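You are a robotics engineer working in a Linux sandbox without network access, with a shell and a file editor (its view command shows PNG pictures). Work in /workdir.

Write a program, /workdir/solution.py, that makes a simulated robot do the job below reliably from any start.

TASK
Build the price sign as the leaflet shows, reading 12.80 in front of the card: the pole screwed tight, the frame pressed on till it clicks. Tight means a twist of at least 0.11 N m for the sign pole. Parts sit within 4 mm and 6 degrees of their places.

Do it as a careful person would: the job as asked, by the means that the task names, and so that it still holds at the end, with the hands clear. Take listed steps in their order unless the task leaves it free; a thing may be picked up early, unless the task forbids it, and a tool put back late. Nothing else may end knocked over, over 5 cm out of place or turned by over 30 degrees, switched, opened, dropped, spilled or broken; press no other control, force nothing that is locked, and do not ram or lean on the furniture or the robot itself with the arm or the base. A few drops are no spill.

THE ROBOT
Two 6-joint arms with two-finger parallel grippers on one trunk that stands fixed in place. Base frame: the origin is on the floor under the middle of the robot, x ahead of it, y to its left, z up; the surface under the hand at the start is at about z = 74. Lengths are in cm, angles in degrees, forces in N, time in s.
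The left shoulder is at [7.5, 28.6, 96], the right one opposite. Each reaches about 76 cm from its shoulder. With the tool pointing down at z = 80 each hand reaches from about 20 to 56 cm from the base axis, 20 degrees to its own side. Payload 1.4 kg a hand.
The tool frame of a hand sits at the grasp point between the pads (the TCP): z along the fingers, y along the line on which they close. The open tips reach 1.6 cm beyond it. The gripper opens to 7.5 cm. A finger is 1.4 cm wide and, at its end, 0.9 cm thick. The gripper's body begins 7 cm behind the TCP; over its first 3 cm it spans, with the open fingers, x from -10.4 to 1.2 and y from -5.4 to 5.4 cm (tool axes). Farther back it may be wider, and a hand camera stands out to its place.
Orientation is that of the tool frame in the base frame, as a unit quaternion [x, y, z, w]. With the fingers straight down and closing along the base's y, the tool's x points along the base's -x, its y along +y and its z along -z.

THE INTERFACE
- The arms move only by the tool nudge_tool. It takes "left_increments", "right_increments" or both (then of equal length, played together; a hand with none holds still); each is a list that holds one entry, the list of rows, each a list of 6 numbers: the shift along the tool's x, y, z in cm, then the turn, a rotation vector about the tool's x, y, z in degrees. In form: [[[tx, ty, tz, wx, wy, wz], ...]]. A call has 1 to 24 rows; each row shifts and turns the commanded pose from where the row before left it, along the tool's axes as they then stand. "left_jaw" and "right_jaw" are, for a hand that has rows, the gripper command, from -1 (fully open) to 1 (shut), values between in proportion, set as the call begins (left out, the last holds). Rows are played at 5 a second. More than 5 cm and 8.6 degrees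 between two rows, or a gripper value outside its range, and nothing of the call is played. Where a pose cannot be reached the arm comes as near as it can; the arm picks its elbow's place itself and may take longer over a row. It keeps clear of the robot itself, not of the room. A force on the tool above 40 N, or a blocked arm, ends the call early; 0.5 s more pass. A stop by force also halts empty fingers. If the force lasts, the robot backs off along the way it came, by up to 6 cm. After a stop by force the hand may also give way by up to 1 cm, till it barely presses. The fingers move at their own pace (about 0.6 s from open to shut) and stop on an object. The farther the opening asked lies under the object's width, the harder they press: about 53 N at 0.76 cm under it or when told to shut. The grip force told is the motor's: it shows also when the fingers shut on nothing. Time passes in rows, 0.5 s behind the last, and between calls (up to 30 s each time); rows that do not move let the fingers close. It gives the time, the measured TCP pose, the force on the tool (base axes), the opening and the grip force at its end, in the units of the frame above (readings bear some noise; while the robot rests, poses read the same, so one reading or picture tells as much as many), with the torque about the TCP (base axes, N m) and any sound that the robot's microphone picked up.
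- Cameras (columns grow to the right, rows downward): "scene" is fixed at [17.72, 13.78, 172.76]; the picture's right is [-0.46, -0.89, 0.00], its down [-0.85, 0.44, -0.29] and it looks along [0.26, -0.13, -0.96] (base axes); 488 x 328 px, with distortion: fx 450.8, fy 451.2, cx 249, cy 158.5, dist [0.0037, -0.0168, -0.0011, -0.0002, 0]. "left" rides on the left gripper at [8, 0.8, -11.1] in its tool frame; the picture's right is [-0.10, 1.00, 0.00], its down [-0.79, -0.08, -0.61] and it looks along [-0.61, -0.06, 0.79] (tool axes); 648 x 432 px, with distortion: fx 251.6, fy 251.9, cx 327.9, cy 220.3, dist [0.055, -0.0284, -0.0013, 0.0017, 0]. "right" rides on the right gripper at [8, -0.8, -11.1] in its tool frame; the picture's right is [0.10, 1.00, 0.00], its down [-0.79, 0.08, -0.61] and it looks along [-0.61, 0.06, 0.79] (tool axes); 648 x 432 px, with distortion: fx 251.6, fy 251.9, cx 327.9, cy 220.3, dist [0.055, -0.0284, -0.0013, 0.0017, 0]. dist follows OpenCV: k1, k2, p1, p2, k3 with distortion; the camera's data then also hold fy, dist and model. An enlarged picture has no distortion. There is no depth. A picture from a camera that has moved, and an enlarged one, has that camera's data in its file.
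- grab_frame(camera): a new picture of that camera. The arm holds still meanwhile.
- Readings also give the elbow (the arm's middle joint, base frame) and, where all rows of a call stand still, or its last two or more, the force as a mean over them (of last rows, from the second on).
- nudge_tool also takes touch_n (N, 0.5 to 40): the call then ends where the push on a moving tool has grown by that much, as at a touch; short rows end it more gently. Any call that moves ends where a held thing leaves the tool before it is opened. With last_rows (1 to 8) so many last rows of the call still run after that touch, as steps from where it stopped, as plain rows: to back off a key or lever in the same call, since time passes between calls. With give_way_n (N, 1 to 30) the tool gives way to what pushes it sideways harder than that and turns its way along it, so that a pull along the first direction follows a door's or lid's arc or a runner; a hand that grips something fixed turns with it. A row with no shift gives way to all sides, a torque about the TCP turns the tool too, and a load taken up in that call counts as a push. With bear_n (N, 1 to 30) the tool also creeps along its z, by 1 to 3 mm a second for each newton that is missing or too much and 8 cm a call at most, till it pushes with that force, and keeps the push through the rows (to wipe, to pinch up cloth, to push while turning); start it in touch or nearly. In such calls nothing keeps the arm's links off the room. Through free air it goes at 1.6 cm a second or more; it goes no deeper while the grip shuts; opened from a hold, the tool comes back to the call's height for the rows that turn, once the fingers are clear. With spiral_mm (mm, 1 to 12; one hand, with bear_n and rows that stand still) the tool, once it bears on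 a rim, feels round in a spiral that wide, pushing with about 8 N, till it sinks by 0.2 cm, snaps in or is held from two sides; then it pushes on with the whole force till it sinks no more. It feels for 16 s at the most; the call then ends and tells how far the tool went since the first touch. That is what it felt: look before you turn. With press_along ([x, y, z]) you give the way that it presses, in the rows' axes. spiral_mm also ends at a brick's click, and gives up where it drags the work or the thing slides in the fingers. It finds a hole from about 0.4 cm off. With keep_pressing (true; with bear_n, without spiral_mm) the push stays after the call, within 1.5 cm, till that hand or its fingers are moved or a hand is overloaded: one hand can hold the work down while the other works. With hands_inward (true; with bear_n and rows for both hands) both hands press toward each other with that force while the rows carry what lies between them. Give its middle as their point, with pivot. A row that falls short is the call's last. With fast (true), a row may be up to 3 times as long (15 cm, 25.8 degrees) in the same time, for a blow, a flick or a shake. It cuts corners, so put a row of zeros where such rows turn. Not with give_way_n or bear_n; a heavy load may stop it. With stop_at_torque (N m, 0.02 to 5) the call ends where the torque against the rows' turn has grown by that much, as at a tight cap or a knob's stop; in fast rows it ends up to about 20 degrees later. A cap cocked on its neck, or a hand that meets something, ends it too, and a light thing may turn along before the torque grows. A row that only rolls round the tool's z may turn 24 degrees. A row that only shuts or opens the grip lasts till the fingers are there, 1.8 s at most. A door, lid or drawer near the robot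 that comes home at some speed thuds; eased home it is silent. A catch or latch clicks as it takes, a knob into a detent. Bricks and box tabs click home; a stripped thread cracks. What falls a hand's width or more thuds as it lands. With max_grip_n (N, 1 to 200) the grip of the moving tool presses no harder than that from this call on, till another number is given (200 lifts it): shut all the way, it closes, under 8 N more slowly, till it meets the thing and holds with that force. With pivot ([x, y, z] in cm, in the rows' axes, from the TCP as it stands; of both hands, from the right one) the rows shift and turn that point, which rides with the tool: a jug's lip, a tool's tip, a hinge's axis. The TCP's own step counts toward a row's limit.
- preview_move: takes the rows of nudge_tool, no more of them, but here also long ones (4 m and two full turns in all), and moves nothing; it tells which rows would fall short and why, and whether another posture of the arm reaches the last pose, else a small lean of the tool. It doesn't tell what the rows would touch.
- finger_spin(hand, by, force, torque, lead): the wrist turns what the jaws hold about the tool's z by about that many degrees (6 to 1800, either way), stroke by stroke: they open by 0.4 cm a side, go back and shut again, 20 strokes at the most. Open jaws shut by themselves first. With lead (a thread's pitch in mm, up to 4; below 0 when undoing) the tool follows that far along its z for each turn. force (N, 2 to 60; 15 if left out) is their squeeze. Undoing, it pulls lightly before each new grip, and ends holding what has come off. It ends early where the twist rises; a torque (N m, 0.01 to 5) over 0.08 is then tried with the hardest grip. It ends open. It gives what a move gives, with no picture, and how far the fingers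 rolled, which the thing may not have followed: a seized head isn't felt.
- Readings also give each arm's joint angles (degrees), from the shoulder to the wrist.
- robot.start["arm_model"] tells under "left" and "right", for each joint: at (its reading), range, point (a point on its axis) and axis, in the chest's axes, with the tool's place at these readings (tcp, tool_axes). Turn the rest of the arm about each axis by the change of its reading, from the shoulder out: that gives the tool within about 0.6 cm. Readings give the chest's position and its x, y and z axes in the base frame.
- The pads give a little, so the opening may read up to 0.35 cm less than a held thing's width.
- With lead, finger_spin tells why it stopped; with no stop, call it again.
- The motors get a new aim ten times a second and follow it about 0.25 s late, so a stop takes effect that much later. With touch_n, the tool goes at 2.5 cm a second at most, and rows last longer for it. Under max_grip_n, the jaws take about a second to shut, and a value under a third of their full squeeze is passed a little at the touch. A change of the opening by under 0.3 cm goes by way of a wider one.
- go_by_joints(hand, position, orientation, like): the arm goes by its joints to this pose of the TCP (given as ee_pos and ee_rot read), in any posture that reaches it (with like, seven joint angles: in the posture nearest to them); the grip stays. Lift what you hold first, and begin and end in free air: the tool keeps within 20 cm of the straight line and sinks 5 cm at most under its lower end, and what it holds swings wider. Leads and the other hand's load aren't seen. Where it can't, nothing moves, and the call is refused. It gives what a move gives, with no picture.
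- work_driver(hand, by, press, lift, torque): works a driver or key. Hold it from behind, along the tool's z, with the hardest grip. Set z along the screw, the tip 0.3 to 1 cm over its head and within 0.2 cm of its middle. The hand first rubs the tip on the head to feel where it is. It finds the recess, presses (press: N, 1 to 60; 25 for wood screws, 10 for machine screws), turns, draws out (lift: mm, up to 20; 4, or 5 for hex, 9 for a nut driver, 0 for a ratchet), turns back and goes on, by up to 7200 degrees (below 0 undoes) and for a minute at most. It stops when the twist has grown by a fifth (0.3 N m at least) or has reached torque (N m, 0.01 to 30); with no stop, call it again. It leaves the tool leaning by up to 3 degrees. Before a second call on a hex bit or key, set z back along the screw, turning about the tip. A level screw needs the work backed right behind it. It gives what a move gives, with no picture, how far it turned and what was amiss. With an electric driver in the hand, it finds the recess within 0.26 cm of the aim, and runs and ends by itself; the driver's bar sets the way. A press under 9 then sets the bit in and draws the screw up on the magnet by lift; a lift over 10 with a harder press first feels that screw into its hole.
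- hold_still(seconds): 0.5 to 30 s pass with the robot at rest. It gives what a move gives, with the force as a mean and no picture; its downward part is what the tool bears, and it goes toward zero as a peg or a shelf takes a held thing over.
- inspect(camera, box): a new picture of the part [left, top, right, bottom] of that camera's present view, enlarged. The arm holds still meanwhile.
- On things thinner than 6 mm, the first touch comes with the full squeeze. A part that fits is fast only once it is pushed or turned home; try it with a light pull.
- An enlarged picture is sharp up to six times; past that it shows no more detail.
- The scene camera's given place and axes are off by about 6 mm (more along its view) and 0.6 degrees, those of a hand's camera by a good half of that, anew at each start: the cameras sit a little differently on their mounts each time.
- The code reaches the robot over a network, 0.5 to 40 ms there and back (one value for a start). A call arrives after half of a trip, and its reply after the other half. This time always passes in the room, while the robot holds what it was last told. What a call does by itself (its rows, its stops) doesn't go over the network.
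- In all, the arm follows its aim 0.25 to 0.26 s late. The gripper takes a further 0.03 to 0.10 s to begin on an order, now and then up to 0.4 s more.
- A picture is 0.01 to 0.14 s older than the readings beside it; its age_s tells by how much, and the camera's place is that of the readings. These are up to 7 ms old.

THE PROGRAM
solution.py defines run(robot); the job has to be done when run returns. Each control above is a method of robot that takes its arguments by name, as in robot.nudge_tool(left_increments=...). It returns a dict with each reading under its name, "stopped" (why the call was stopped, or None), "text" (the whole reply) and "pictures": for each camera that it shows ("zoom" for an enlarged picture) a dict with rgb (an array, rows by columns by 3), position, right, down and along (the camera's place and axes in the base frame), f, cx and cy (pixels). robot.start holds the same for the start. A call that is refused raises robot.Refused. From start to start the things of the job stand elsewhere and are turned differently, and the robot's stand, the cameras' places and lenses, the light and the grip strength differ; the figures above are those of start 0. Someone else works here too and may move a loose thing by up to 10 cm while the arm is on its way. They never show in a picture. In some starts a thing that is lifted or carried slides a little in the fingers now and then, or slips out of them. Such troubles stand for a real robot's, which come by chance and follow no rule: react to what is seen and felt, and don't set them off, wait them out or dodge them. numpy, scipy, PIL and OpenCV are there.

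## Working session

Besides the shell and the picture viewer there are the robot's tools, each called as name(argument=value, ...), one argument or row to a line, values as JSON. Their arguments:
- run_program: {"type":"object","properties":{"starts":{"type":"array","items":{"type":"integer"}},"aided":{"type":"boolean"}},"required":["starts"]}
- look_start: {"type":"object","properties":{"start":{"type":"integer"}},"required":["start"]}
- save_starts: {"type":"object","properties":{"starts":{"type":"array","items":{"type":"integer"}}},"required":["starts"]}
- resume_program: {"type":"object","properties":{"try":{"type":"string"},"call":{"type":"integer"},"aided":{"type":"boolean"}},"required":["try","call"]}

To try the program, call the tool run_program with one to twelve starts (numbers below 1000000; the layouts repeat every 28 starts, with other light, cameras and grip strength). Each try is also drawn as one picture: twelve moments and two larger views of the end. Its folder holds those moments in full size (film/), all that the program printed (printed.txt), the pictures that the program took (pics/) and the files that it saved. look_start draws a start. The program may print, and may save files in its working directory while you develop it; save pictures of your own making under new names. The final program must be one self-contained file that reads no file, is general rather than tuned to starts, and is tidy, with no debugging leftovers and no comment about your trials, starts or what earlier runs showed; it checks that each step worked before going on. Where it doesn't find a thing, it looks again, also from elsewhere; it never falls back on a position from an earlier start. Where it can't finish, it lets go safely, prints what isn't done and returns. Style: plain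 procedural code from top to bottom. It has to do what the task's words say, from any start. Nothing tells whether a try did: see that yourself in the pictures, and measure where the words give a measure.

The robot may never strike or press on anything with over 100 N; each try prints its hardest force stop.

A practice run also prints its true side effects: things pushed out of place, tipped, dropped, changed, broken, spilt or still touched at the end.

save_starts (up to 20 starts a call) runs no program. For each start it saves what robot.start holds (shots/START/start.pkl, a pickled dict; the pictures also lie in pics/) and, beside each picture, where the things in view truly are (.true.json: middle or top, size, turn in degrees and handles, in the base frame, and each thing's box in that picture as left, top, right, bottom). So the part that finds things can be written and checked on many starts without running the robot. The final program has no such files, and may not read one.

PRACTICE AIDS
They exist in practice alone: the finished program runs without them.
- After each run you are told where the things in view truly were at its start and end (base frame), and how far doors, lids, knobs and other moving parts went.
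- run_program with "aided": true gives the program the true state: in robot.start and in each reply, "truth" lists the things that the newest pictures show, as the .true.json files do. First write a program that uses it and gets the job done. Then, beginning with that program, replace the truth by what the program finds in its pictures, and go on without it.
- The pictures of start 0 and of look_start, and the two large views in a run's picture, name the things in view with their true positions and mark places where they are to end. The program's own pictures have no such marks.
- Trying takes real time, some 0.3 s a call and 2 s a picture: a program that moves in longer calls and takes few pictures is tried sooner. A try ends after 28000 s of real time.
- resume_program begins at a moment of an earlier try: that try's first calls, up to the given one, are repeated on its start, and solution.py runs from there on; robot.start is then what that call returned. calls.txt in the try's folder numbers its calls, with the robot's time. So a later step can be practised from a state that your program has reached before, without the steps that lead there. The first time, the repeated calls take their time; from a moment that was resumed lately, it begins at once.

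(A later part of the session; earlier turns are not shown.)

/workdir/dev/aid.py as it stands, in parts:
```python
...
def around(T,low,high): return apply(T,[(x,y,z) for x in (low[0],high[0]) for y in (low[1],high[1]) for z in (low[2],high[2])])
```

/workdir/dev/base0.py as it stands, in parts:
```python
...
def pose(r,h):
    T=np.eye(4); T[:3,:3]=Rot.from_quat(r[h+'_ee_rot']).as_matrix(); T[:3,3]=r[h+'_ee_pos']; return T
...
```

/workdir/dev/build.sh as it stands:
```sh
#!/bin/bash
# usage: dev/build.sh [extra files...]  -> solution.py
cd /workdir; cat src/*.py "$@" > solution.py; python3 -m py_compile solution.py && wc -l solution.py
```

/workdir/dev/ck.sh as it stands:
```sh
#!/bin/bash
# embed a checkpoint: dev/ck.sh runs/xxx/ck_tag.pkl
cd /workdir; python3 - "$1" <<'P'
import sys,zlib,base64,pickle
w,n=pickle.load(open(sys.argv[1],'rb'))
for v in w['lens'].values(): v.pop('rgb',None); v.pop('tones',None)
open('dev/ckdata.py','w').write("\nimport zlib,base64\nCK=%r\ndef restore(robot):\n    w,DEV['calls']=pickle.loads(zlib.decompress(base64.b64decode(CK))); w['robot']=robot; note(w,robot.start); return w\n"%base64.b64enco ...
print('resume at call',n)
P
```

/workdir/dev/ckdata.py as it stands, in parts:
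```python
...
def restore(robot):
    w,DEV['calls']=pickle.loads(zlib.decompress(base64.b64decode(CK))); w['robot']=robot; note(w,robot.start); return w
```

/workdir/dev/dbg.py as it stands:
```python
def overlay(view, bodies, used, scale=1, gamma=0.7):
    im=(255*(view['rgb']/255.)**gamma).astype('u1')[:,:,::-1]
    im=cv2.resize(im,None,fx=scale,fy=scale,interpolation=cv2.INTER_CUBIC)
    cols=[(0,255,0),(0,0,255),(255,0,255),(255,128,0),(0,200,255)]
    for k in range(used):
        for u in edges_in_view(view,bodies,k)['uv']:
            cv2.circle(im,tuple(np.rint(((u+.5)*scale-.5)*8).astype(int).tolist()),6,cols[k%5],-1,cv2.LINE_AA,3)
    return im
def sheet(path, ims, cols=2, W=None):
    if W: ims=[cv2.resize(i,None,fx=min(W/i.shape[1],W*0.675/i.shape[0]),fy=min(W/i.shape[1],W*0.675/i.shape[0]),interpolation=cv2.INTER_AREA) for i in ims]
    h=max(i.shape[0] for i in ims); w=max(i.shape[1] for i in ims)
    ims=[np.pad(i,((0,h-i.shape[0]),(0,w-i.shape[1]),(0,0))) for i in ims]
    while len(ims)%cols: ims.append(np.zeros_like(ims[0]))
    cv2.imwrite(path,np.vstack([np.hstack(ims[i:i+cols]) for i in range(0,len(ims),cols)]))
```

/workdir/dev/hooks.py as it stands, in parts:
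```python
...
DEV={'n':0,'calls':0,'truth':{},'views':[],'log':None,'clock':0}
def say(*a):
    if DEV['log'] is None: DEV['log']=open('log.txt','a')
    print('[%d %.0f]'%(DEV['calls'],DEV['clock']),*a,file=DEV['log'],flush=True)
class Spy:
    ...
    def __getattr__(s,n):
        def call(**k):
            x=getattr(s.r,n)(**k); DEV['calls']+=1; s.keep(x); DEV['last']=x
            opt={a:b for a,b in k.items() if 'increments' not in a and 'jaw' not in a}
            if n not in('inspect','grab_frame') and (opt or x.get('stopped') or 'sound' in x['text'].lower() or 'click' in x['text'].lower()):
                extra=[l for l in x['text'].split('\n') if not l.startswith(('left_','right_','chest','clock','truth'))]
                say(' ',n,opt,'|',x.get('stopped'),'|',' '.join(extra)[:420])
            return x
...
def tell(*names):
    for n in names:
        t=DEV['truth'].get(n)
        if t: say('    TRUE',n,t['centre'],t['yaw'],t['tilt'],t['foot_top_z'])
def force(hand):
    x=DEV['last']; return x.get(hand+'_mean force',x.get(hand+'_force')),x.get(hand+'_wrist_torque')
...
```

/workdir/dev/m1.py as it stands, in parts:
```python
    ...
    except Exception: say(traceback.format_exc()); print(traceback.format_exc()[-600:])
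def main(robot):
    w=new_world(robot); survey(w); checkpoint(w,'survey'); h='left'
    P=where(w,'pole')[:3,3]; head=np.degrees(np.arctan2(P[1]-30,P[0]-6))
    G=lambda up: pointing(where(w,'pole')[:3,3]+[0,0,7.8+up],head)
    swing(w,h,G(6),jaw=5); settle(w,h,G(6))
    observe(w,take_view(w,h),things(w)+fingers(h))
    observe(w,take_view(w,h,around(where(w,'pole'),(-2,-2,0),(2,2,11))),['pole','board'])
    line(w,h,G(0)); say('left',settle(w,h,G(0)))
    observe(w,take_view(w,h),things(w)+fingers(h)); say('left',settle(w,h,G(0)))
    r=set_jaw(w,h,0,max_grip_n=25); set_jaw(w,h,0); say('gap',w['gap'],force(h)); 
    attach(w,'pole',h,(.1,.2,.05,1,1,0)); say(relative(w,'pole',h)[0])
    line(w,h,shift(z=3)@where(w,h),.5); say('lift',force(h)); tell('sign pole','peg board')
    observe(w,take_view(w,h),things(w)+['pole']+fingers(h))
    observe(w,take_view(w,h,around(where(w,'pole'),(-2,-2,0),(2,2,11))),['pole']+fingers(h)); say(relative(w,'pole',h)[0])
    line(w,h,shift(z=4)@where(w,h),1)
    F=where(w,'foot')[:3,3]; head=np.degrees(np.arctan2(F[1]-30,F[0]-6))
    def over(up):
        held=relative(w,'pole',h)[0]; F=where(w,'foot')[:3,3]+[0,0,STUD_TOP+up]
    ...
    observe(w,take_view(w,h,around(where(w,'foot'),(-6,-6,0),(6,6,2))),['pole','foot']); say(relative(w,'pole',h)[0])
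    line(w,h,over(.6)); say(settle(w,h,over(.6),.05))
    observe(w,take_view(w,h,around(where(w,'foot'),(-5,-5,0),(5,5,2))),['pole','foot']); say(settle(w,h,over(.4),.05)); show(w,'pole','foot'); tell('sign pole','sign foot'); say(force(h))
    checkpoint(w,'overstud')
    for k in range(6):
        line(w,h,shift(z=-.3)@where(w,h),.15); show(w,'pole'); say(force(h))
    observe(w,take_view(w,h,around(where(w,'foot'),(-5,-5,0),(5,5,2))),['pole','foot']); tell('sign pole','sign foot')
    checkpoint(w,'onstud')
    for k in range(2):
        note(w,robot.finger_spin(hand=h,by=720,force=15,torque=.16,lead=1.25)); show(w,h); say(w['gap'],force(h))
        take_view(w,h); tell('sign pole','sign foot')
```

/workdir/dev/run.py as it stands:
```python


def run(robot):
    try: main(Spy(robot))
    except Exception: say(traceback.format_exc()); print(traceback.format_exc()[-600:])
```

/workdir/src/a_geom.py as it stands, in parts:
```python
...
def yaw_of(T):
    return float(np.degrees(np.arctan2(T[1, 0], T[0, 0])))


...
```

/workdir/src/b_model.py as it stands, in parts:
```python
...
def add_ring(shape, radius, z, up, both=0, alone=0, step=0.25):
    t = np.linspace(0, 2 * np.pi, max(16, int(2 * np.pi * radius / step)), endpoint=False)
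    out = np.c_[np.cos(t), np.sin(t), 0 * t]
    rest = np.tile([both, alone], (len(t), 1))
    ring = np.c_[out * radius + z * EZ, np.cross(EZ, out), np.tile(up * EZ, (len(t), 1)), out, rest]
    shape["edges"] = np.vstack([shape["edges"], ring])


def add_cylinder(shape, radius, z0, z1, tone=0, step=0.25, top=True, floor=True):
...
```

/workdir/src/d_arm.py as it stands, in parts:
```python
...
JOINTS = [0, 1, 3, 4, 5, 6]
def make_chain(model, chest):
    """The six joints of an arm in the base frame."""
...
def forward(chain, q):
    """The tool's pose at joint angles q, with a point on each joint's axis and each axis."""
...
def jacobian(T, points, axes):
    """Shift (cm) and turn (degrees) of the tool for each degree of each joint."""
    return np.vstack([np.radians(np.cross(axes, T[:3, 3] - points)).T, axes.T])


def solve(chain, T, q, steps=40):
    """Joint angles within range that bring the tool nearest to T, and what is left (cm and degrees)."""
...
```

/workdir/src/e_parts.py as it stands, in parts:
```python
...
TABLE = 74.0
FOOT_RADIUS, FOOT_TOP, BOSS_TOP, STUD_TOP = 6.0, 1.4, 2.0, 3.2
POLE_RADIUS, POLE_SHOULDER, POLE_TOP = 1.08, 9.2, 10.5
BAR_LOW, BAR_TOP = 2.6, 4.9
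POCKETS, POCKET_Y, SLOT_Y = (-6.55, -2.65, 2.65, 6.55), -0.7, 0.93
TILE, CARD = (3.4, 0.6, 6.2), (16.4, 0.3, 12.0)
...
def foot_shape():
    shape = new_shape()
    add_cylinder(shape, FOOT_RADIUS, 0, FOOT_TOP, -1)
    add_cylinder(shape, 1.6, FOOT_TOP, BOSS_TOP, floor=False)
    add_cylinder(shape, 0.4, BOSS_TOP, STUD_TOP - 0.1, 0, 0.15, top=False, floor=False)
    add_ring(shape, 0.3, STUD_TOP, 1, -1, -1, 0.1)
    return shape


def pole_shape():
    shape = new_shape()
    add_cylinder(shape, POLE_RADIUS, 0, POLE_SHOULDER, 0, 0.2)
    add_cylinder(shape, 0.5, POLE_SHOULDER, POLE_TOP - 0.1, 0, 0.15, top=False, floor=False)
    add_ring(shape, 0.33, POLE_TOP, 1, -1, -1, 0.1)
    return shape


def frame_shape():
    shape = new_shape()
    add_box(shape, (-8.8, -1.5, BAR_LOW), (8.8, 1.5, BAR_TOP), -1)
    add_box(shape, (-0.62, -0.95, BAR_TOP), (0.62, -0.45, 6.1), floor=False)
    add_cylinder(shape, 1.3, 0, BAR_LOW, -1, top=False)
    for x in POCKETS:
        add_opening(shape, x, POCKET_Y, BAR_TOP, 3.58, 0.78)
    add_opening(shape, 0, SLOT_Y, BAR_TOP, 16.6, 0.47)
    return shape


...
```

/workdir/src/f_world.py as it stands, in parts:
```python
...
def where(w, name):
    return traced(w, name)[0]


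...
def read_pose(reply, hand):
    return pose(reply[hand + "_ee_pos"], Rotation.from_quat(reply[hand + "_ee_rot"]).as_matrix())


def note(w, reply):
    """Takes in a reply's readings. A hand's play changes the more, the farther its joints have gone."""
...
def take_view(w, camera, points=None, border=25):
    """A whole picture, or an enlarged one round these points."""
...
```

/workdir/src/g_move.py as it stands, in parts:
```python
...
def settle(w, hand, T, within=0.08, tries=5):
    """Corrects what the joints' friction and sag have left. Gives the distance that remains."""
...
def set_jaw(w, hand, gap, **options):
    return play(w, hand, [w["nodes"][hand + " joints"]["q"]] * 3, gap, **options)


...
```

View /workdir/dev/a.png

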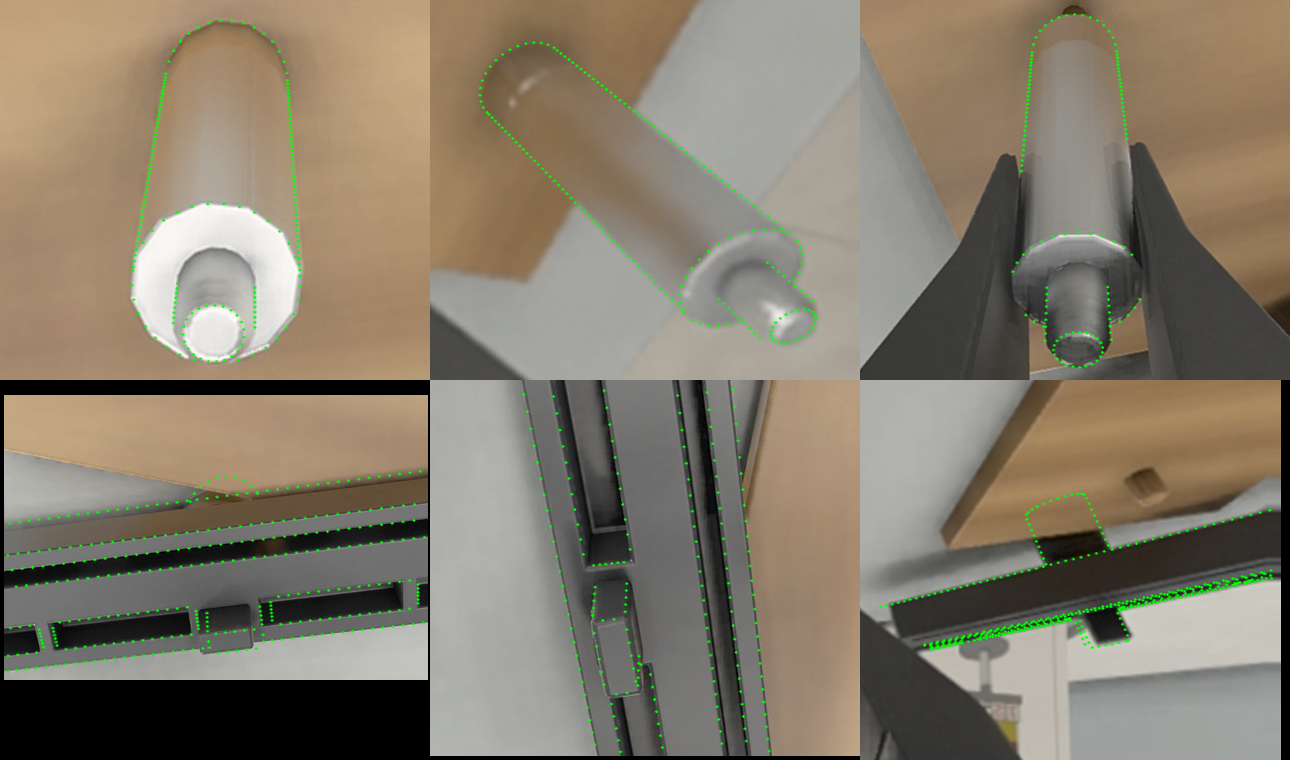

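```bash
cd /workdir && python3 - <<'E'
s=open('src/e_parts.py').read()
s=s.replace("FOOT_RADIUS, FOOT_TOP, BOSS_TOP, STUD_TOP = 6.0, 1.4, 2.0, 3.2","FOOT_RADIUS, FOOT_TOP, BOSS_TOP, STUD_TOP = 6.0, 1.05, 1.95, 3.2")
s=s.replace("1.08, 9.2, 10.5","1.08, 9.02, 10.5").replace("BAR_LOW, BAR_TOP = 2.6, 4.9","BAR_LOW, BAR_TOP = 2.65, 4.7")
s=s.replace("(-6.55, -2.65, 2.65, 6.55), -0.7, 0.93","(-6.6, -2.7, 2.7, 6.6), -0.71, 0.91")
s=s.replace("3.58, 0.78","3.56, 0.74").replace("16.6, 0.47","16.58, 0.43").replace("add_ring(shape, 0.33, POLE_TOP, 1, -1, -1, 0.1)","add_ring(shape, 0.37, POLE_TOP, 1, 0, 0, 0.1)")
s=s.replace("add_cylinder(shape, 1.3, 0, BAR_LOW","add_cylinder(shape, 1.05, 0, BAR_LOW").replace("add_cylinder(shape, 0.4, BOSS_TOP","add_cylinder(shape, 0.38, BOSS_TOP")
s=s.replace("""    add_ring(shape, 0.37, POLE_TOP""","""    add_ring(shape, 0.5, POLE_SHOULDER, -1, 0, 0, 0.1)
    add_ring(shape, 0.37, POLE_TOP""")
open('src/e_parts.py','w').write(s)
s=open('dev/m1.py').read()
s=s[s.index('def main'):s.index("    for k in range(2):\n        note")]
s=s.replace("max_grip_n=25","max_grip_n=200")
s+='''    def look():
        v=take_view(w,h,around(where(w,'foot'),(-3,-3,0),(3,3,2))); tell('sign pole','sign foot')
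    def roll(deg,step,**k):
        n=int(round(abs(deg)/step)); r=note(w,robot.nudge_tool(left_increments=[[[0,0,0,0,0,deg/n]]*n],**k)); say('roll',deg,'q6 %.1f'%w['nodes']['left joints']['q'][5],where(w,h)[:3,3],force(h)); return r
    if DEV['truth']['sign pole']['foot_top_z'][0]>76.9:
        note(w,robot.nudge_tool(left_increments=[[[0]*6]*3],bear_n=6,spiral_mm=4)); look()
    for k in range(3): roll(35,7); look()
    for stroke in range(4):
        G=where(w,h); set_jaw(w,h,3.4); roll(-200,20); T=where(w,h); T[:3,3]=G[:3,3]; settle(w,h,T); set_jaw(w,h,0,max_grip_n=15); look()
        for k in range(3): roll(66,8)
        look()
'''
open('dev/m1.py','w').write(s)
s=open('dev/hooks.py').read()
s=s.replace("extra=[l for l in x['text'].split('\\n') if not l.startswith(('left_','right_','chest','clock','truth'))]","extra=[l for l in x['text'].split('\\n') if not l.startswith(('left_','right_','chest','clock','truth','left joints allow','right joints allow'))]")
open('dev/hooks.py','w').write(s)
E
dev/build.sh dev/hooks.py dev/aid.py dev/run.py dev/m1.py
```

```text
848 solution.py
```

run_program(
  starts=[0],
  aided=true,
)

```text
start 0: the program ran to its end; ended at 124 s after 109 calls; force stops 0; side effects: price pole is still touched; picture: runs/012_start0/film.png
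truly, at the start (base frame, cm): number one tile middle [40.9, -19.6, 77.6], turned -94.0 degrees; number two tile middle [33.6, -21.7, 77.6], turned -94.0 degrees; number eight tile middle [34.7, -6.1, 77.6], turned -94.0 degrees; number zero tile middle [41.7, -9.3, 77.6], turned -94.0 degrees; rice wine card middle [48.8, -16.7, 80.5], turned -94.0 degrees; sign pole middle [35.7, 26.3, 80.4], turned -87.0 degrees; number frame middle [50.5, 27.6, 77.0], turned 111.0 degrees; number five tile middle [33.9, -16.5, 77.6], turned -94.0 degrees; number three tile middle [34.3, -11.3, 77.6], turned -94.0 degrees; number nine tile middle [41.3, -14.4, 77.6], turned -94.0 degrees; tile holder middle [37.7, -14.2, 75.0], turned -94.0 degrees; sign foot middle [43.1, 5.5, 75.6], turned -90.0 degrees; card holder middle [48.9, -16.7, 75.2], turned -94.0 degrees; peg board middle [40.7, 26.6, 75.2], turned -87.0 degrees; display hook middle [34.4, -45.1, 78.7], turned -90.0 degrees; display hook middle [34.4, -50.5, 78.7], turned -90.0 degrees
truly, at the end (base frame, cm): number one tile middle [40.9, -19.6, 77.6], turned -94.0 degrees; number two tile middle [33.6, -21.7, 77.6], turned -94.0 degrees; number eight tile middle [34.7, -6.1, 77.6], turned -94.0 degrees; number zero tile middle [41.7, -9.3, 77.6], turned -94.0 degrees; rice wine card middle [48.8, -16.7, 80.5], turned -94.0 degrees; sign pole middle [43.1, 5.6, 81.3], turned 69.0 degrees; number frame middle [50.5, 27.6, 77.0], turned 111.0 degrees; sign foot middle [43.1, 5.6, 75.6], turned -91.0 degrees; number three tile middle [34.3, -11.3, 77.6], turned -94.0 degrees; number nine tile middle [41.3, -14.4, 77.6], turned -94.0 degrees; tile holder middle [37.7, -14.2, 75.0], turned -94.0 degrees; peg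 board middle [40.7, 26.6, 75.2], turned -87.0 degrees; display hook middle [34.4, -45.1, 78.7], turned -90.0 degrees; card holder middle [48.9, -16.7, 75.2], turned -94.0 degrees; number five tile middle [33.9, -16.5, 77.6], turned -94.0 degrees; leaflet middle [69.5, 12.8, 87.3], turned -94.0 degrees
```

```bash
cd /workdir; sed -n '/obs 12/,$p' runs/012_start0/log.txt | grep -v "sign foot .43.1, 5.5, 75.6. -90.0 0" | cut -c1-260
```

```text
[29 33] obs 12 l f569 pole=0.64 lF-1=0.97 lF1=0.90 0.2s
[29 33] [[-0.17 -0.98  0.   -0.1 ]
 [-0.98  0.17 -0.    0.01]
 [ 0.   -0.   -1.    7.69]
 [ 0.    0.    0.    1.  ]]
[38 44] obs 13 l f252 foot=0.86 board=0.84 rack=0.85 easel=0.86 frame=0.87 tile8=0.91 tile3=0.92 tile5=0.87 tile2=0.68 tile0=0.75 tile9=0.67 tile1=0.47 card=0.78 pole=0.66 0.7s
[39 44] obs 14 l f504 pole=0.67 foot=0.85 0.1s
[39 44] [[-0.17 -0.98  0.   -0.09]
 [-0.98  0.17 -0.    0.01]
 [ 0.   -0.   -1.    7.69]
 [ 0.    0.    0.    1.  ]]
[45 50] 0.08761758327167338
[46 50] obs 15 l f572 pole=0.70 foot=0.85 0.1s
[51 53] 0.07747684434132827
[51 53]     pole [43.09  5.38 77.69] yaw -113.6 up [-0.16  0.1 ]
[51 53]     foot [43.03  5.43 74.03] yaw -90.0 up [ 0.06 -0.01]
[51 53]     TRUE sign pole [43.3, 5.4, 82.9] -113.0 0 [77.6, 88.1]
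[51 53] ([-3.3, 1.7, -1.2], [-0.02, -0.02, 0.02])
[51 53] CHECKPOINT overstud
[52 54]     pole [43.06  5.43 77.58] yaw -113.6 up [-0.05  0.07]
[52 54] ([0.3, -1.6, -0.5], [0.02, 0.04, 0.0])
[53 55]     pole [43.03  5.4  77.31] yaw -113.6 up [-0.05  0.07]
[53 55] ([0.1, -0.5, 0.3], [0.03, 0.0, 0.0])
[54 56]     pole [43.06  5.37 77.06] yaw -113.6 up [-0.16  0.1 ]
[54 56] ([0.7, -0.3, 0.3], [0.0, 0.08, 0.0])
[55 57]     pole [43.11  5.45 76.78] yaw -113.5 up [-0.16  0.11]
[55 57] ([8.5, -5.8, -0.6], [0.05, 0.1, 0.05])
[56 58]     pole [43.09  5.41 76.64] yaw -113.5 up [-0.16  0.11]
[56 58] ([-0.1, -0.4, -0.4], [0.03, 0.08, -0.01])
[57 59]     pole [43.08  5.42 76.43] yaw -113.6 up [-0.27  0.14]
[57 59] ([0.4, -3.3, 0.9], [0.19, -0.4, -0.03])
[58 59] obs 16 l f548 pole=0.67 foot=0.87 0.2s
[58 59]     TRUE sign pole [43.1, 5.5, 81.7] -113.0 0 [76.4, 86.9]
[58 59] CHECKPOINT onstud
[59 61] roll 35 q6 -30.1 [42.9   5.54 84.13] ([6.8, -7.0, 3.2], [0.19, -0.06, 0.1])
[60 61]     TRUE sign pole [43.1, 5.5, 81.6] -148.0 0 [76.4, 86.9]
[61 62] roll 35 q6 -62.7 [42.97  5.61 84.15] ([1.3, -3.8, 2.4], [0.07, -0.5, 0.07])
[62 62]     TRUE sign pole [43.1, 5.5, 81.6] 178.0 0 [76.4, 86.9]
[63 64] roll 35 q6 -97.1 [42.99  5.62 84.11] ([-5.3, 2.8, 1.4], [-0.37, -0.47, 0.02])
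[64 64]     TRUE sign pole [43.1, 5.5, 81.6] 142.0 0 [76.4, 86.9]
[66 68] roll -200 q6 90.3 [42.76  5.48 83.56] ([8.9, -4.6, 0.1], [0.04, 0.15, -0.06])
[69 71]   nudge_tool {'max_grip_n': 15} | None | 
[70 71]     TRUE sign pole [43.1, 5.5, 81.6] 142.0 0 [76.4, 86.9]
[71 74] roll 66 q6 27.8 [42.96  5.62 84.43] ([-6.5, 2.8, -0.6], [0.22, -0.17, 0.07])
[72 76] roll 66 q6 -32.3 [43.02  5.57 84.45] ([5.6, -6.0, 1.2], [0.14, -0.28, 0.1])
[73 78] roll 66 q6 -95.9 [42.92  5.58 84.42] ([7.7, -7.0, 0.8], [-0.05, -0.03, 0.08])
[74 78]     TRUE sign pole [43.1, 5.5, 81.5] -57.0 0 [76.3, 86.8]
[76 82] roll -200 q6 91.9 [43.05  5.55 84.35] ([6.3, -3.9, -0.2], [0.0, 0.07, -0.07])
[78 85]   nudge_tool {'max_grip_n': 15} | None | 
[79 85]     TRUE sign pole [43.1, 5.5, 81.5] -57.0 0 [76.3, 86.8]
[80 87] roll 66 q6 29.3 [42.82  5.57 84.41] ([-13.2, 6.1, 1.7], [-0.04, -0.19, 0.08])
[81 89] roll 66 q6 -30.4 [42.98  5.6  84.51] ([4.8, -6.4, 0.9], [0.22, -0.19, 0.08])
[82 91] roll 66 q6 -94.1 [42.94  5.6  84.47] ([4.6, -5.0, 1.5], [-0.03, 0.0, 0.1])
[83 91]     TRUE sign pole [43.1, 5.6, 81.5] 106.0 0 [76.2, 86.7]
[83 91]     TRUE sign foot [43.1, 5.6, 75.6] -91.0 0 [74.0, 77.2]
[85 95] roll -200 q6 93.8 [42.76  5.54 84.43] ([9.6, -4.1, -1.1], [-0.08, -0.01, -0.08])
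[91 101]   nudge_tool {'max_grip_n': 15} | None | 
[92 101]     TRUE sign pole [43.1, 5.5, 81.5] 106.0 0 [76.2, 86.7]
[92 101]     TRUE sign foot [43.1, 5.6, 75.6] -91.0 0 [74.0, 77.2]
[93 103] roll 66 q6 31.1 [42.82  5.5  84.69] ([-10.3, 5.2, -0.4], [-0.07, -0.17, 0.09])
[94 105] roll 66 q6 -29.2 [42.89  5.62 84.71] ([-9.1, 7.2, 1.4], [0.09, -0.33, 0.08])
[95 107] roll 66 q6 -92.4 [42.95  5.6  84.71] ([4.8, -4.8, 2.5], [-0.12, -0.01, 0.06])
[96 107]     TRUE sign pole [43.1, 5.6, 81.4] -91.0 0 [76.2, 86.7]
[96 107]     TRUE sign foot [43.1, 5.6, 75.6] -91.0 0 [74.0, 77.2]
[98 111] roll -200 q6 95.6 [42.71  5.54 84.36] ([2.7, -1.8, -0.1], [0.0, 0.0, -0.07])
[104 117]   nudge_tool {'max_grip_n': 15} | None | 
[105 117]     TRUE sign pole [43.1, 5.6, 81.4] -91.0 0 [76.2, 86.7]
[105 117]     TRUE sign foot [43.1, 5.6, 75.6] -91.0 0 [74.0, 77.2]
[106 119] roll 66 q6 32.7 [42.97  5.51 84.78] ([4.1, -3.7, -0.4], [0.12, 0.04, 0.07])
[107 121] roll 66 q6 -27.5 [43.    5.55 84.79] ([4.1, -4.9, 1.2], [0.09, -0.2, 0.06])
[108 124] roll 66 q6 -90.7 [42.95  5.59 84.75] ([7.2, -8.0, 0.9], [0.11, -0.09, 0.13])
[109 124]     TRUE sign pole [43.1, 5.6, 81.3] 69.0 0 [76.1, 86.6]
[109 124]     TRUE sign foot [43.1, 5.6, 75.6] -91.0 0 [74.0, 77.2]
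```

```bash
cd /workdir && dev/ck.sh runs/012_start0/ck_onstud.pkl && cat > dev/m2.py <<'E'
def main(robot):
    w=restore(robot); h='left'
    def look():
        v=take_view(w,h,around(where(w,'foot'),(-3,-3,0),(3,3,2))); a,b=DEV['truth']['sign pole'],DEV['truth']['sign foot']; say('     pole',a['yaw'],a['foot_top_z'][0],'foot',b['yaw'],b['centre'])
    def roll(deg,step,**k):
        n=int(round(abs(deg)/step)); r=note(w,robot.nudge_tool(left_increments=[[[0,0,0,0,0,deg/n]]*n],**k)); say('roll',deg,'yaw %.1f'%yaw_of(where(w,h)),force(h),w['gap'][h]); return r
    look()
    for stroke in range(3):
        G=where(w,h); set_jaw(w,h,3.4); roll(-180,20); T=where(w,h); T[:3,3]=G[:3,3]; settle(w,h,T); set_jaw(w,h,0,max_grip_n=[15,15,60][stroke]); look()
        for k in range(9):
            roll(20,4)
            if stroke or k>6: look()
E
dev/build.sh dev/hooks.py dev/aid.py dev/ckdata.py dev/run.py dev/m2.py
```

```text
resume at call 58
825 solution.py
```

resume_program(
  try="012_start0",
  call=109,
  aided=true,
)

```text
start 0: the program ran to its end; ended at 192 s after 73 calls; force stops 0; side effects: none; picture: runs/013_start0/film.png
truly, at the start (base frame, cm): number one tile middle [40.9, -19.6, 77.6], turned -94.0 degrees; number two tile middle [33.6, -21.7, 77.6], turned -94.0 degrees; number eight tile middle [34.7, -6.1, 77.6], turned -94.0 degrees; number zero tile middle [41.7, -9.3, 77.6], turned -94.0 degrees; rice wine card middle [48.8, -16.7, 80.5], turned -94.0 degrees; sign pole middle [35.7, 26.3, 80.4], turned -87.0 degrees; number frame middle [50.5, 27.6, 77.0], turned 111.0 degrees; number five tile middle [33.9, -16.5, 77.6], turned -94.0 degrees; number three tile middle [34.3, -11.3, 77.6], turned -94.0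 degrees; number nine tile middle [41.3, -14.4, 77.6], turned -94.0 degrees; tile holder middle [37.7, -14.2, 75.0], turned -94.0 degrees; sign foot middle [43.1, 5.5, 75.6], turned -90.0 degrees; card holder middle [48.9, -16.7, 75.2], turned -94.0 degrees; peg board middle [40.7, 26.6, 75.2], turned -87.0 degrees; display hook middle [34.4, -45.1, 78.7], turned -90.0 degrees; display hook middle [34.4, -50.5, 78.7], turned -90.0 degrees
truly, at the end (base frame, cm): number one tile middle [40.9, -19.6, 77.6], turned -94.0 degrees; number two tile middle [33.6, -21.7, 77.6], turned -94.0 degrees; number eight tile middle [34.7, -6.1, 77.6], turned -94.0 degrees; number zero tile middle [41.7, -9.3, 77.6], turned -94.0 degrees; rice wine card middle [48.8, -16.7, 80.5], turned -94.0 degrees; sign pole middle [45.1, 4.7, 81.3], turned -123.0 degrees; number frame middle [50.5, 27.6, 77.0], turned 111.0 degrees; sign foot middle [45.1, 4.7, 75.6], turned -113.0 degrees; number nine tile middle [41.3, -14.4, 77.6], turned -94.0 degrees; number three tile middle [34.3, -11.3, 77.6], turned -94.0 degrees; tile holder middle [37.7, -14.2, 75.0], turned -94.0 degrees; card holder middle [48.9, -16.7, 75.2], turned -94.0 degrees; number five tile middle [33.9, -16.5, 77.6], turned -94.0 degrees; display hook middle [34.4, -45.1, 78.7], turned -90.0 degrees; leaflet middle [69.5, 12.8, 87.3], turned -94.0 degrees; peg board middle [40.7, 26.6, 75.2], turned -87.0 degrees
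```

```bash
cd /workdir && cut -c1-260 runs/013_start0/log.txt | cut -d']' -f2- | paste - - | cut -c1-200
```

```text
      pole 70.0 76.1 foot -90.0 [43.1, 5.5, 75.6]	 roll -180 yaw -131.5 ([1.4, -0.6, -0.4], [-0.05, 0.01, -0.04]) 3.36
   nudge_tool {'max_grip_n': 15} | None | 	      pole 70.0 76.1 foot -90.0 [43.1, 5.6, 75.6]
 roll 20 yaw -151.0 ([-12.6, 7.1, -0.2], [-0.24, -0.3, 0.04]) 2.18	 roll 20 yaw -171.0 ([-6.9, 4.2, -0.2], [-0.14, -0.17, 0.05]) 2.15
 roll 20 yaw 169.0 ([-12.4, 8.4, -0.5], [-0.01, -0.2, 0.14]) 2.14	 roll 20 yaw 149.3 ([-11.4, 7.6, 0.4], [0.13, -0.09, 0.11]) 2.15
 roll 20 yaw 129.1 ([-7.8, 4.1, 0.7], [0.07, -0.21, 0.04]) 2.17	 roll 20 yaw 109.3 ([1.6, -3.2, 1.2], [0.01, -0.34, 0.05]) 2.18
 roll 20 yaw 89.2 ([-0.1, -2.8, 0.0], [0.0, -0.44, 0.05]) 2.19	 roll 20 yaw 69.0 ([-10.6, 7.2, 0.5], [-0.26, -0.42, 0.14]) 2.19
      pole -90.0 76.0 foot -90.0 [43.1, 5.6, 75.6]	 roll 20 yaw 49.6 ([6.3, -7.7, 0.7], [-0.01, -0.15, 0.18]) 2.19
      pole -100.0 76.0 foot -91.0 [43.1, 5.6, 75.6]	 roll -180 yaw -131.9 ([10.2, -6.1, -0.4], [0.0, 0.13, -0.08]) 3.41
   nudge_tool {'max_grip_n': 15} | None | 	      pole -100.0 76.0 foot -91.0 [43.1, 5.6, 75.6]
 roll 20 yaw -150.7 ([-4.7, 0.7, -0.1], [0.0, -0.04, 0.11]) 2.18	      pole -101.0 76.0 foot -91.0 [43.1, 5.6, 75.6]
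 roll 20 yaw -171.1 ([-13.1, 7.5, -0.4], [-0.18, -0.21, 0.11]) 2.14	      pole -101.0 76.0 foot -91.0 [43.1, 5.6, 75.6]
   nudge_tool {} | stopped in row 5 (left hand): the held thing left the tool; the commanded pose is now the measured one | stopped in row 5 (left hand): the held thing left the tool; the commanded po
      pole -101.0 76.0 foot -91.0 [43.1, 5.6, 75.6]	   nudge_tool {} | stopped in row 1 (left hand): the held thing left the tool; the commanded pose is now the measured one | stopped in row 1 (left h
 roll 20 yaw 168.6 ([1.9, -1.6, 1.2], [0.02, 0.0, -0.02]) 0.01	      pole -101.0 76.0 foot -91.0 [43.1, 5.6, 75.6]
 roll 20 yaw 149.2 ([-12.2, 8.7, -2.0], [-0.1, -0.09, 0.08]) 0.01	      pole -101.0 76.0 foot -91.0 [43.1, 5.6, 75.6]
 roll 20 yaw 129.2 ([-10.1, 6.3, -1.4], [0.03, -0.14, 0.06]) 0.01	      pole -101.0 76.0 foot -91.0 [43.1, 5.6, 75.6]
 roll 20 yaw 108.9 ([13.0, -9.1, 0.0], [0.16, 0.09, 0.08]) 0.01	      pole -101.0 76.0 foot -91.0 [43.1, 5.6, 75.6]
 roll 20 yaw 89.1 ([2.3, -2.2, -0.1], [-0.02, -0.03, 0.03]) 0.01	      pole -101.0 76.0 foot -91.0 [43.1, 5.6, 75.6]
 roll 20 yaw 69.2 ([10.1, -9.5, 0.3], [0.17, 0.06, 0.11]) 0.01	      pole -101.0 76.0 foot -91.0 [43.1, 5.6, 75.6]
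 roll -180 yaw -111.2 ([-5.8, 5.8, -1.1], [-0.05, -0.12, -0.18]) 3.4	   nudge_tool {'max_grip_n': 60} | None | 
      pole -118.0 76.3 foot -107.0 [44.7, 4.9, 76.0]	 roll 20 yaw -131.5 ([-2.1, 1.1, 0.5], [0.1, -0.03, 0.06]) 0.0
      pole -123.0 76.0 foot -113.0 [45.1, 4.7, 75.6]	 roll 20 yaw -151.1 ([-3.9, 3.4, -0.7], [0.01, 0.0, 0.0]) 0.0
      pole -123.0 76.0 foot -113.0 [45.1, 4.7, 75.6]	 roll 20 yaw -171.0 ([-7.4, 4.1, -1.7], [-0.06, -0.06, 0.04]) 0.0
      pole -123.0 76.0 foot -113.0 [45.1, 4.7, 75.6]	 roll 20 yaw 168.8 ([-5.5, 4.5, -1.4], [-0.05, -0.05, 0.05]) 0.0
      pole -123.0 76.0 foot -113.0 [45.1, 4.7, 75.6]	 roll 20 yaw 148.6 ([-3.9, 3.0, -0.3], [-0.01, -0.05, 0.07]) 0.0
      pole -123.0 76.0 foot -113.0 [45.1, 4.7, 75.6]	 roll 20 yaw 128.6 ([-5.0, 4.2, -1.3], [0.03, -0.05, 0.11]) 0.0
      pole -123.0 76.0 foot -113.0 [45.1, 4.7, 75.6]	 roll 20 yaw 108.4 ([-3.4, 2.6, 0.0], [0.02, 0.0, 0.09]) 0.0
      pole -123.0 76.0 foot -113.0 [45.1, 4.7, 75.6]	 roll 20 yaw 88.2 ([6.4, -5.6, 0.6], [0.02, 0.08, 0.06]) 0.0
      pole -123.0 76.0 foot -113.0 [45.1, 4.7, 75.6]	 roll 20 yaw 68.3 ([4.9, -3.5, 0.6], [0.03, 0.07, 0.02]) 0.0
      pole -123.0 76.0 foot -113.0 [45.1, 4.7, 75.6]	
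```

```bash
cd /workdir && cat > dev/m2.py <<'E'
def main(robot):
    w=restore(robot); h='left'
    def look():
        v=take_view(w,h,around(where(w,'foot'),(-3,-3,0),(3,3,2))); a,b=DEV['truth']['sign pole'],DEV['truth']['sign foot']; say('     pole',a['yaw'],a['foot_top_z'][0],'foot',b['yaw'],b['centre'][:2],'hand %.1f'%yaw_of(where(w,h)),force(h)[1],w['gap'][h])
    def roll(deg,step,**k):
        n=int(round(abs(deg)/step)); r=note(w,robot.nudge_tool(left_increments=[[[0,0,0,0,0,deg/n]]*n],**k)); DEV['f']=force(h); return r
    G=where(w,h); set_jaw(w,h,3.4); roll(-180,20); T=where(w,h); T[:3,3]=G[:3,3]; settle(w,h,T); set_jaw(w,h,0,max_grip_n=200); look()
    r=roll(190,8,stop_at_torque=.1); say(DEV['f']); look()
    G=where(w,h); set_jaw(w,h,3.4); roll(-150,20); T=where(w,h); T[:3,3]=G[:3,3]; settle(w,h,T); set_jaw(w,h,0,max_grip_n=200); look()
    for tq in (.1,.15,.2,.3):
        r=roll(24,2,stop_at_torque=tq); say(DEV['f']); look()
    for k in range(6): roll(6,2); say(DEV['f']); look()
E
dev/build.sh dev/hooks.py dev/aid.py dev/ckdata.py dev/run.py dev/m2.py
```

```text
825 solution.py
```

resume_program(
  try="012_start0",
  call=109,
  aided=true,
)

```text
start 0: the program ran to its end; ended at 173 s after 39 calls; force stops 0; side effects: price pole is still touched; picture: runs/014_start0/film.png
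truly, at the start (base frame, cm): number one tile middle [40.9, -19.6, 77.6], turned -94.0 degrees; number two tile middle [33.6, -21.7, 77.6], turned -94.0 degrees; number eight tile middle [34.7, -6.1, 77.6], turned -94.0 degrees; number zero tile middle [41.7, -9.3, 77.6], turned -94.0 degrees; rice wine card middle [48.8, -16.7, 80.5], turned -94.0 degrees; sign pole middle [35.7, 26.3, 80.4], turned -87.0 degrees; number frame middle [50.5, 27.6, 77.0], turned 111.0 degrees; number five tile middle [33.9, -16.5, 77.6], turned -94.0 degrees; number three tile middle [34.3, -11.3, 77.6], turned -94.0 degrees; number nine tile middle [41.3, -14.4, 77.6], turned -94.0 degrees; tile holder middle [37.7, -14.2, 75.0], turned -94.0 degrees; sign foot middle [43.1, 5.5, 75.6], turned -90.0 degrees; card holder middle [48.9, -16.7, 75.2], turned -94.0 degrees; peg board middle [40.7, 26.6, 75.2], turned -87.0 degrees; display hook middle [34.4, -45.1, 78.7], turned -90.0 degrees; display hook middle [34.4, -50.5, 78.7], turned -90.0 degrees
truly, at the end (base frame, cm): number one tile middle [40.9, -19.6, 77.6], turned -94.0 degrees; number two tile middle [33.6, -21.7, 77.6], turned -94.0 degrees; number eight tile middle [34.7, -6.1, 77.6], turned -94.0 degrees; number zero tile middle [41.7, -9.3, 77.6], turned -94.0 degrees; rice wine card middle [48.8, -16.7, 80.5], turned -94.0 degrees; sign pole middle [43.5, 3.6, 81.3], turned 139.0 degrees; number frame middle [50.5, 27.6, 77.0], turned 111.0 degrees; sign foot middle [43.5, 3.6, 75.6], turned 163.0 degrees; number three tile middle [34.3, -11.3, 77.6], turned -94.0 degrees; number nine tile middle [41.3, -14.4, 77.6], turned -94.0 degrees; tile holder middle [37.7, -14.2, 75.0], turned -94.0 degrees; peg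 board middle [40.7, 26.6, 75.2], turned -87.0 degrees; card holder middle [48.9, -16.7, 75.2], turned -94.0 degrees; display hook middle [34.4, -45.1, 78.7], turned -90.0 degrees; number five tile middle [33.9, -16.5, 77.6], turned -94.0 degrees; leaflet middle [69.5, 12.8, 87.3], turned -94.0 degrees
```

```bash
cd /workdir && cut -c1-250 runs/014_start0/log.txt
```

```text
[65 131]   nudge_tool {'max_grip_n': 200} | None | 
[66 131]      pole 70.0 76.1 foot -91.0 [43.1, 5.5] hand -132.0 None 2.09
[67 139]   nudge_tool {'stop_at_torque': 0.1} | None | 
[67 139] ([1.3, -1.1, 2.7], [-0.21, -0.45, 0.12])
[68 139]      pole -116.0 76.2 foot -107.0 [43.6, 7.0] hand 40.0 None 2.07
[76 148]   nudge_tool {'max_grip_n': 200} | None | 
[77 148]      pole -105.0 76.2 foot -96.0 [43.3, 8.2] hand -171.7 None 1.49
[78 152]   nudge_tool {'stop_at_torque': 0.1} | None | 
[78 152] ([7.6, -1.0, 0.4], [-0.24, 0.46, -0.08])
[79 152]      pole -127.0 76.1 foot -118.0 [45.4, 8.6] hand 165.0 None 1.46
[80 157]   nudge_tool {'stop_at_torque': 0.15} | None | 
[80 157] ([-5.0, 5.2, -0.9], [0.14, 0.48, 0.02])
[81 157]      pole -151.0 76.1 foot -142.0 [46.1, 6.4] hand 141.0 None 1.41
[82 162]   nudge_tool {'stop_at_torque': 0.2} | None | 
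[82 162] ([10.1, -7.8, 2.1], [0.38, 0.73, 0.14])
[83 162]      pole -171.0 76.1 foot -161.0 [45.3, 4.7] hand 117.6 None 0.58
[84 166]   nudge_tool {'stop_at_torque': 0.3} | None | 
[84 166] ([7.4, -10.0, 1.6], [0.58, 0.45, 0.23])
[85 166]      pole 165.0 76.0 foot -177.0 [44.1, 3.8] hand 93.3 None 0.5
[86 167] ([-2.3, -2.2, 0.7], [0.36, 0.35, 0.16])
[87 167]      pole 160.0 76.0 foot -179.0 [44.0, 3.7] hand 87.5 None 0.5
[88 169] ([0.4, -4.0, 2.0], [0.35, 0.25, 0.27])
[89 169]      pole 155.0 76.0 foot 179.0 [43.8, 3.7] hand 81.9 None 0.49
[90 170] ([0.3, -3.7, 5.4], [0.07, 0.5, 0.24])
[91 170]      pole 153.0 76.0 foot 176.0 [43.6, 3.8] hand 76.1 None 0.63
[92 171] ([-0.4, -4.4, 2.0], [0.17, 0.21, 0.34])
[93 171]      pole 149.0 76.0 foot 173.0 [43.4, 3.7] hand 70.7 None 1.17
[94 172] ([1.6, -5.0, 2.0], [0.19, 0.43, 0.42])
[95 172]      pole 144.0 76.0 foot 168.0 [43.5, 3.7] hand 64.8 None 1.16
[96 173] ([1.1, -2.8, 3.0], [0.08, 0.45, 0.42])
[97 173]      pole 139.0 76.0 foot 163.0 [43.5, 3.6] hand 59.0 None 1.16
```

```bash
cd /workdir && cat > dev/t14.py <<'E'
exec(open('dev/lib.py').read())
st=pickle.load(open('shots/0/start.pkl','rb')); chest=pose(st['chest position'],np.array(st['chest axes']).T); ch=make_chain(st['arm_model']['left'],chest)
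LOG,P=pickle.load(open('runs/008_start0/log.pkl','rb'))
for tag,h,cmd,r in LOG:
    if h!='left': continue
    q=np.array(r['left_joint angles'])[JOINTS]; T=read_pose(r,h); qr,_=solve(ch,T,q); qc,m=solve(ch,cmd,q)
    T,p,a=forward(ch,qr); J=jacobian(T,p,a); F=np.array(r.get('left_mean force',r['left_force'])); M=np.array(r['left_wrist_torque'])
    tau=np.degrees(J[:3].T)@F/100+J[3:].T@M
    print(tag[:8].ljust(8),'lag',qr-qc,'tau',tau,'F',F,'unit',np.degrees(J[2])/100)
E
python3 dev/t14.py | cut -c1-200
```

```text
         lag [ 0.06 -0.18 -0.11  0.16 -0.45  0.19] tau [ 0.56  2.25  4.26  3.3  -0.1  -0.24] F [-12.5   7.   -1.6] unit [-0.   -0.43 -0.22  0.03 -0.02  0.  ]
         lag [ 0.16 -0.34 -0.41  0.62 -0.45  0.29] tau [ 0.05 -1.13 -0.7  -0.04 -0.14  0.  ] F [ 0.6 -0.5  2.5] unit [-0.   -0.43 -0.21  0.03 -0.02  0.  ]
grip     lag [ 0.09 -0.24  0.16  0.48  0.16  0.09] tau [-0.08 -0.88 -0.99 -0.71 -0.02  0.08] F [ 1.4  -0.83  0.59] unit [-0.   -0.43 -0.21  0.03 -0.02 -0.  ]
lift     lag [ 0.11  1.92  1.72 -2.8   0.42 -0.  ] tau [ 0.61  4.75  3.47  0.84 -0.12 -0.1 ] F [-4.9  1.8 -9.3] unit [-0.   -0.43 -0.21  0.03 -0.02 -0.  ]
down     lag [ 0.03  0.07 -0.43  1.26  0.11  0.04] tau [-0.12 -1.55 -1.69 -0.95 -0.11  0.12] F [ 3.1 -1.9  1.8] unit [-0.   -0.43 -0.21  0.03 -0.02 -0.  ]
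drag     lag [-1.03  0.02 -1.3  -2.68  1.47 -0.48] tau [-1.96 -1.42 -3.41 -2.52  0.61  0.06] F [11.3 -2.4 -0.9] unit [-0.   -0.43 -0.22  0.01 -0.02  0.  ]
         lag [-1.2   0.05 -1.29 -3.04  1.8  -0.57] tau [-0.01 -0.01  0.05  0.04 -0.   -0.03] F [-0.2   0.23  0.07] unit [-0.   -0.43 -0.22  0.01 -0.01  0.  ]
         lag [ 0.86 -6.7  11.67 -8.67  1.71  1.41] tau [-0.55  0.83  0.92  0.36  0.26 -0.14] F [-0.7  2.3 -2. ] unit [-0.   -0.4  -0.24  0.01 -0.02  0.  ]
         lag [ 0.74 -7.18 11.06 -8.46  1.19  1.61] tau [ 0.13 -0.41 -1.98 -1.66 -0.03  0.16] F [ 6.2 -3.1  0. ] unit [-0.   -0.36 -0.23  0.02 -0.01  0.  ]
         lag [ 0.38 -4.52  6.87 -7.38  0.85  1.26] tau [ 0.19 -0.09  1.08  1.02 -0.08  0.02] F [-3.8  0.7  2.4] unit [-0.   -0.36 -0.19  0.02 -0.01  0.  ]
push boa lag [ 0.45 -3.52  6.51 -7.71 -0.79  1.52] tau [ 0.3  -0.43 -0.91 -0.57 -0.17  0.06] F [ 2.1 -1.3 -0.1] unit [-0.   -0.35 -0.18  0.02 -0.01  0.  ]
         lag [-0.37 -0.7   1.39 -0.92  0.43 -0.83] tau [ 0.3   0.53  0.94  0.52 -0.12 -0.02] F [-2.9  0.2 -1.3] unit [-0.   -0.36 -0.21  0.04 -0.01 -0.  ]
         lag [-0.27  0.28  0.42 -0.16  0.5  -0.1 ] tau [ 0.08 -0.06 -1.08 -1.04  0.02 -0.1 ] F [ 3.2 -2.7 -0.4] unit [-0.   -0.35 -0.22  0.03  0.03  0.  ]
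         lag [ 0.09 -0.49  0.82 -0.3   0.87 -0.36] tau [ 0.15 -0.54 -1.19 -0.85 -0.11  0.05] F [ 3.2 -2.   1.1] unit [-0.   -0.36 -0.21  0.04 -0.02 -0.  ]
         lag [-0.24 -0.42 -0.49  2.52  0.7  -2.11] tau [ 1.15 -0.24  0.76  0.5  -0.42  0.05] F [-4.  -0.5  1.2] unit [-0.   -0.39 -0.24 -0.02 -0.14  0.04]
         lag [-0.2  -0.47  0.12  1.8   0.56 -1.8 ] tau [-0.34 -0.21 -0.44 -0.24  0.15 -0.04] F [ 1.17 -0.07  0.15] unit [-0.   -0.39 -0.24 -0.02 -0.14  0.04]
         lag [-0.31 -0.76  0.88 -0.24 -0.26 -0.74] tau [-1.2   0.26  2.17  0.99  0.63 -0.2 ] F [-5.6  5.2 -0.6] unit [-0.   -0.45 -0.4  -0.19  0.03 -0.  ]
```

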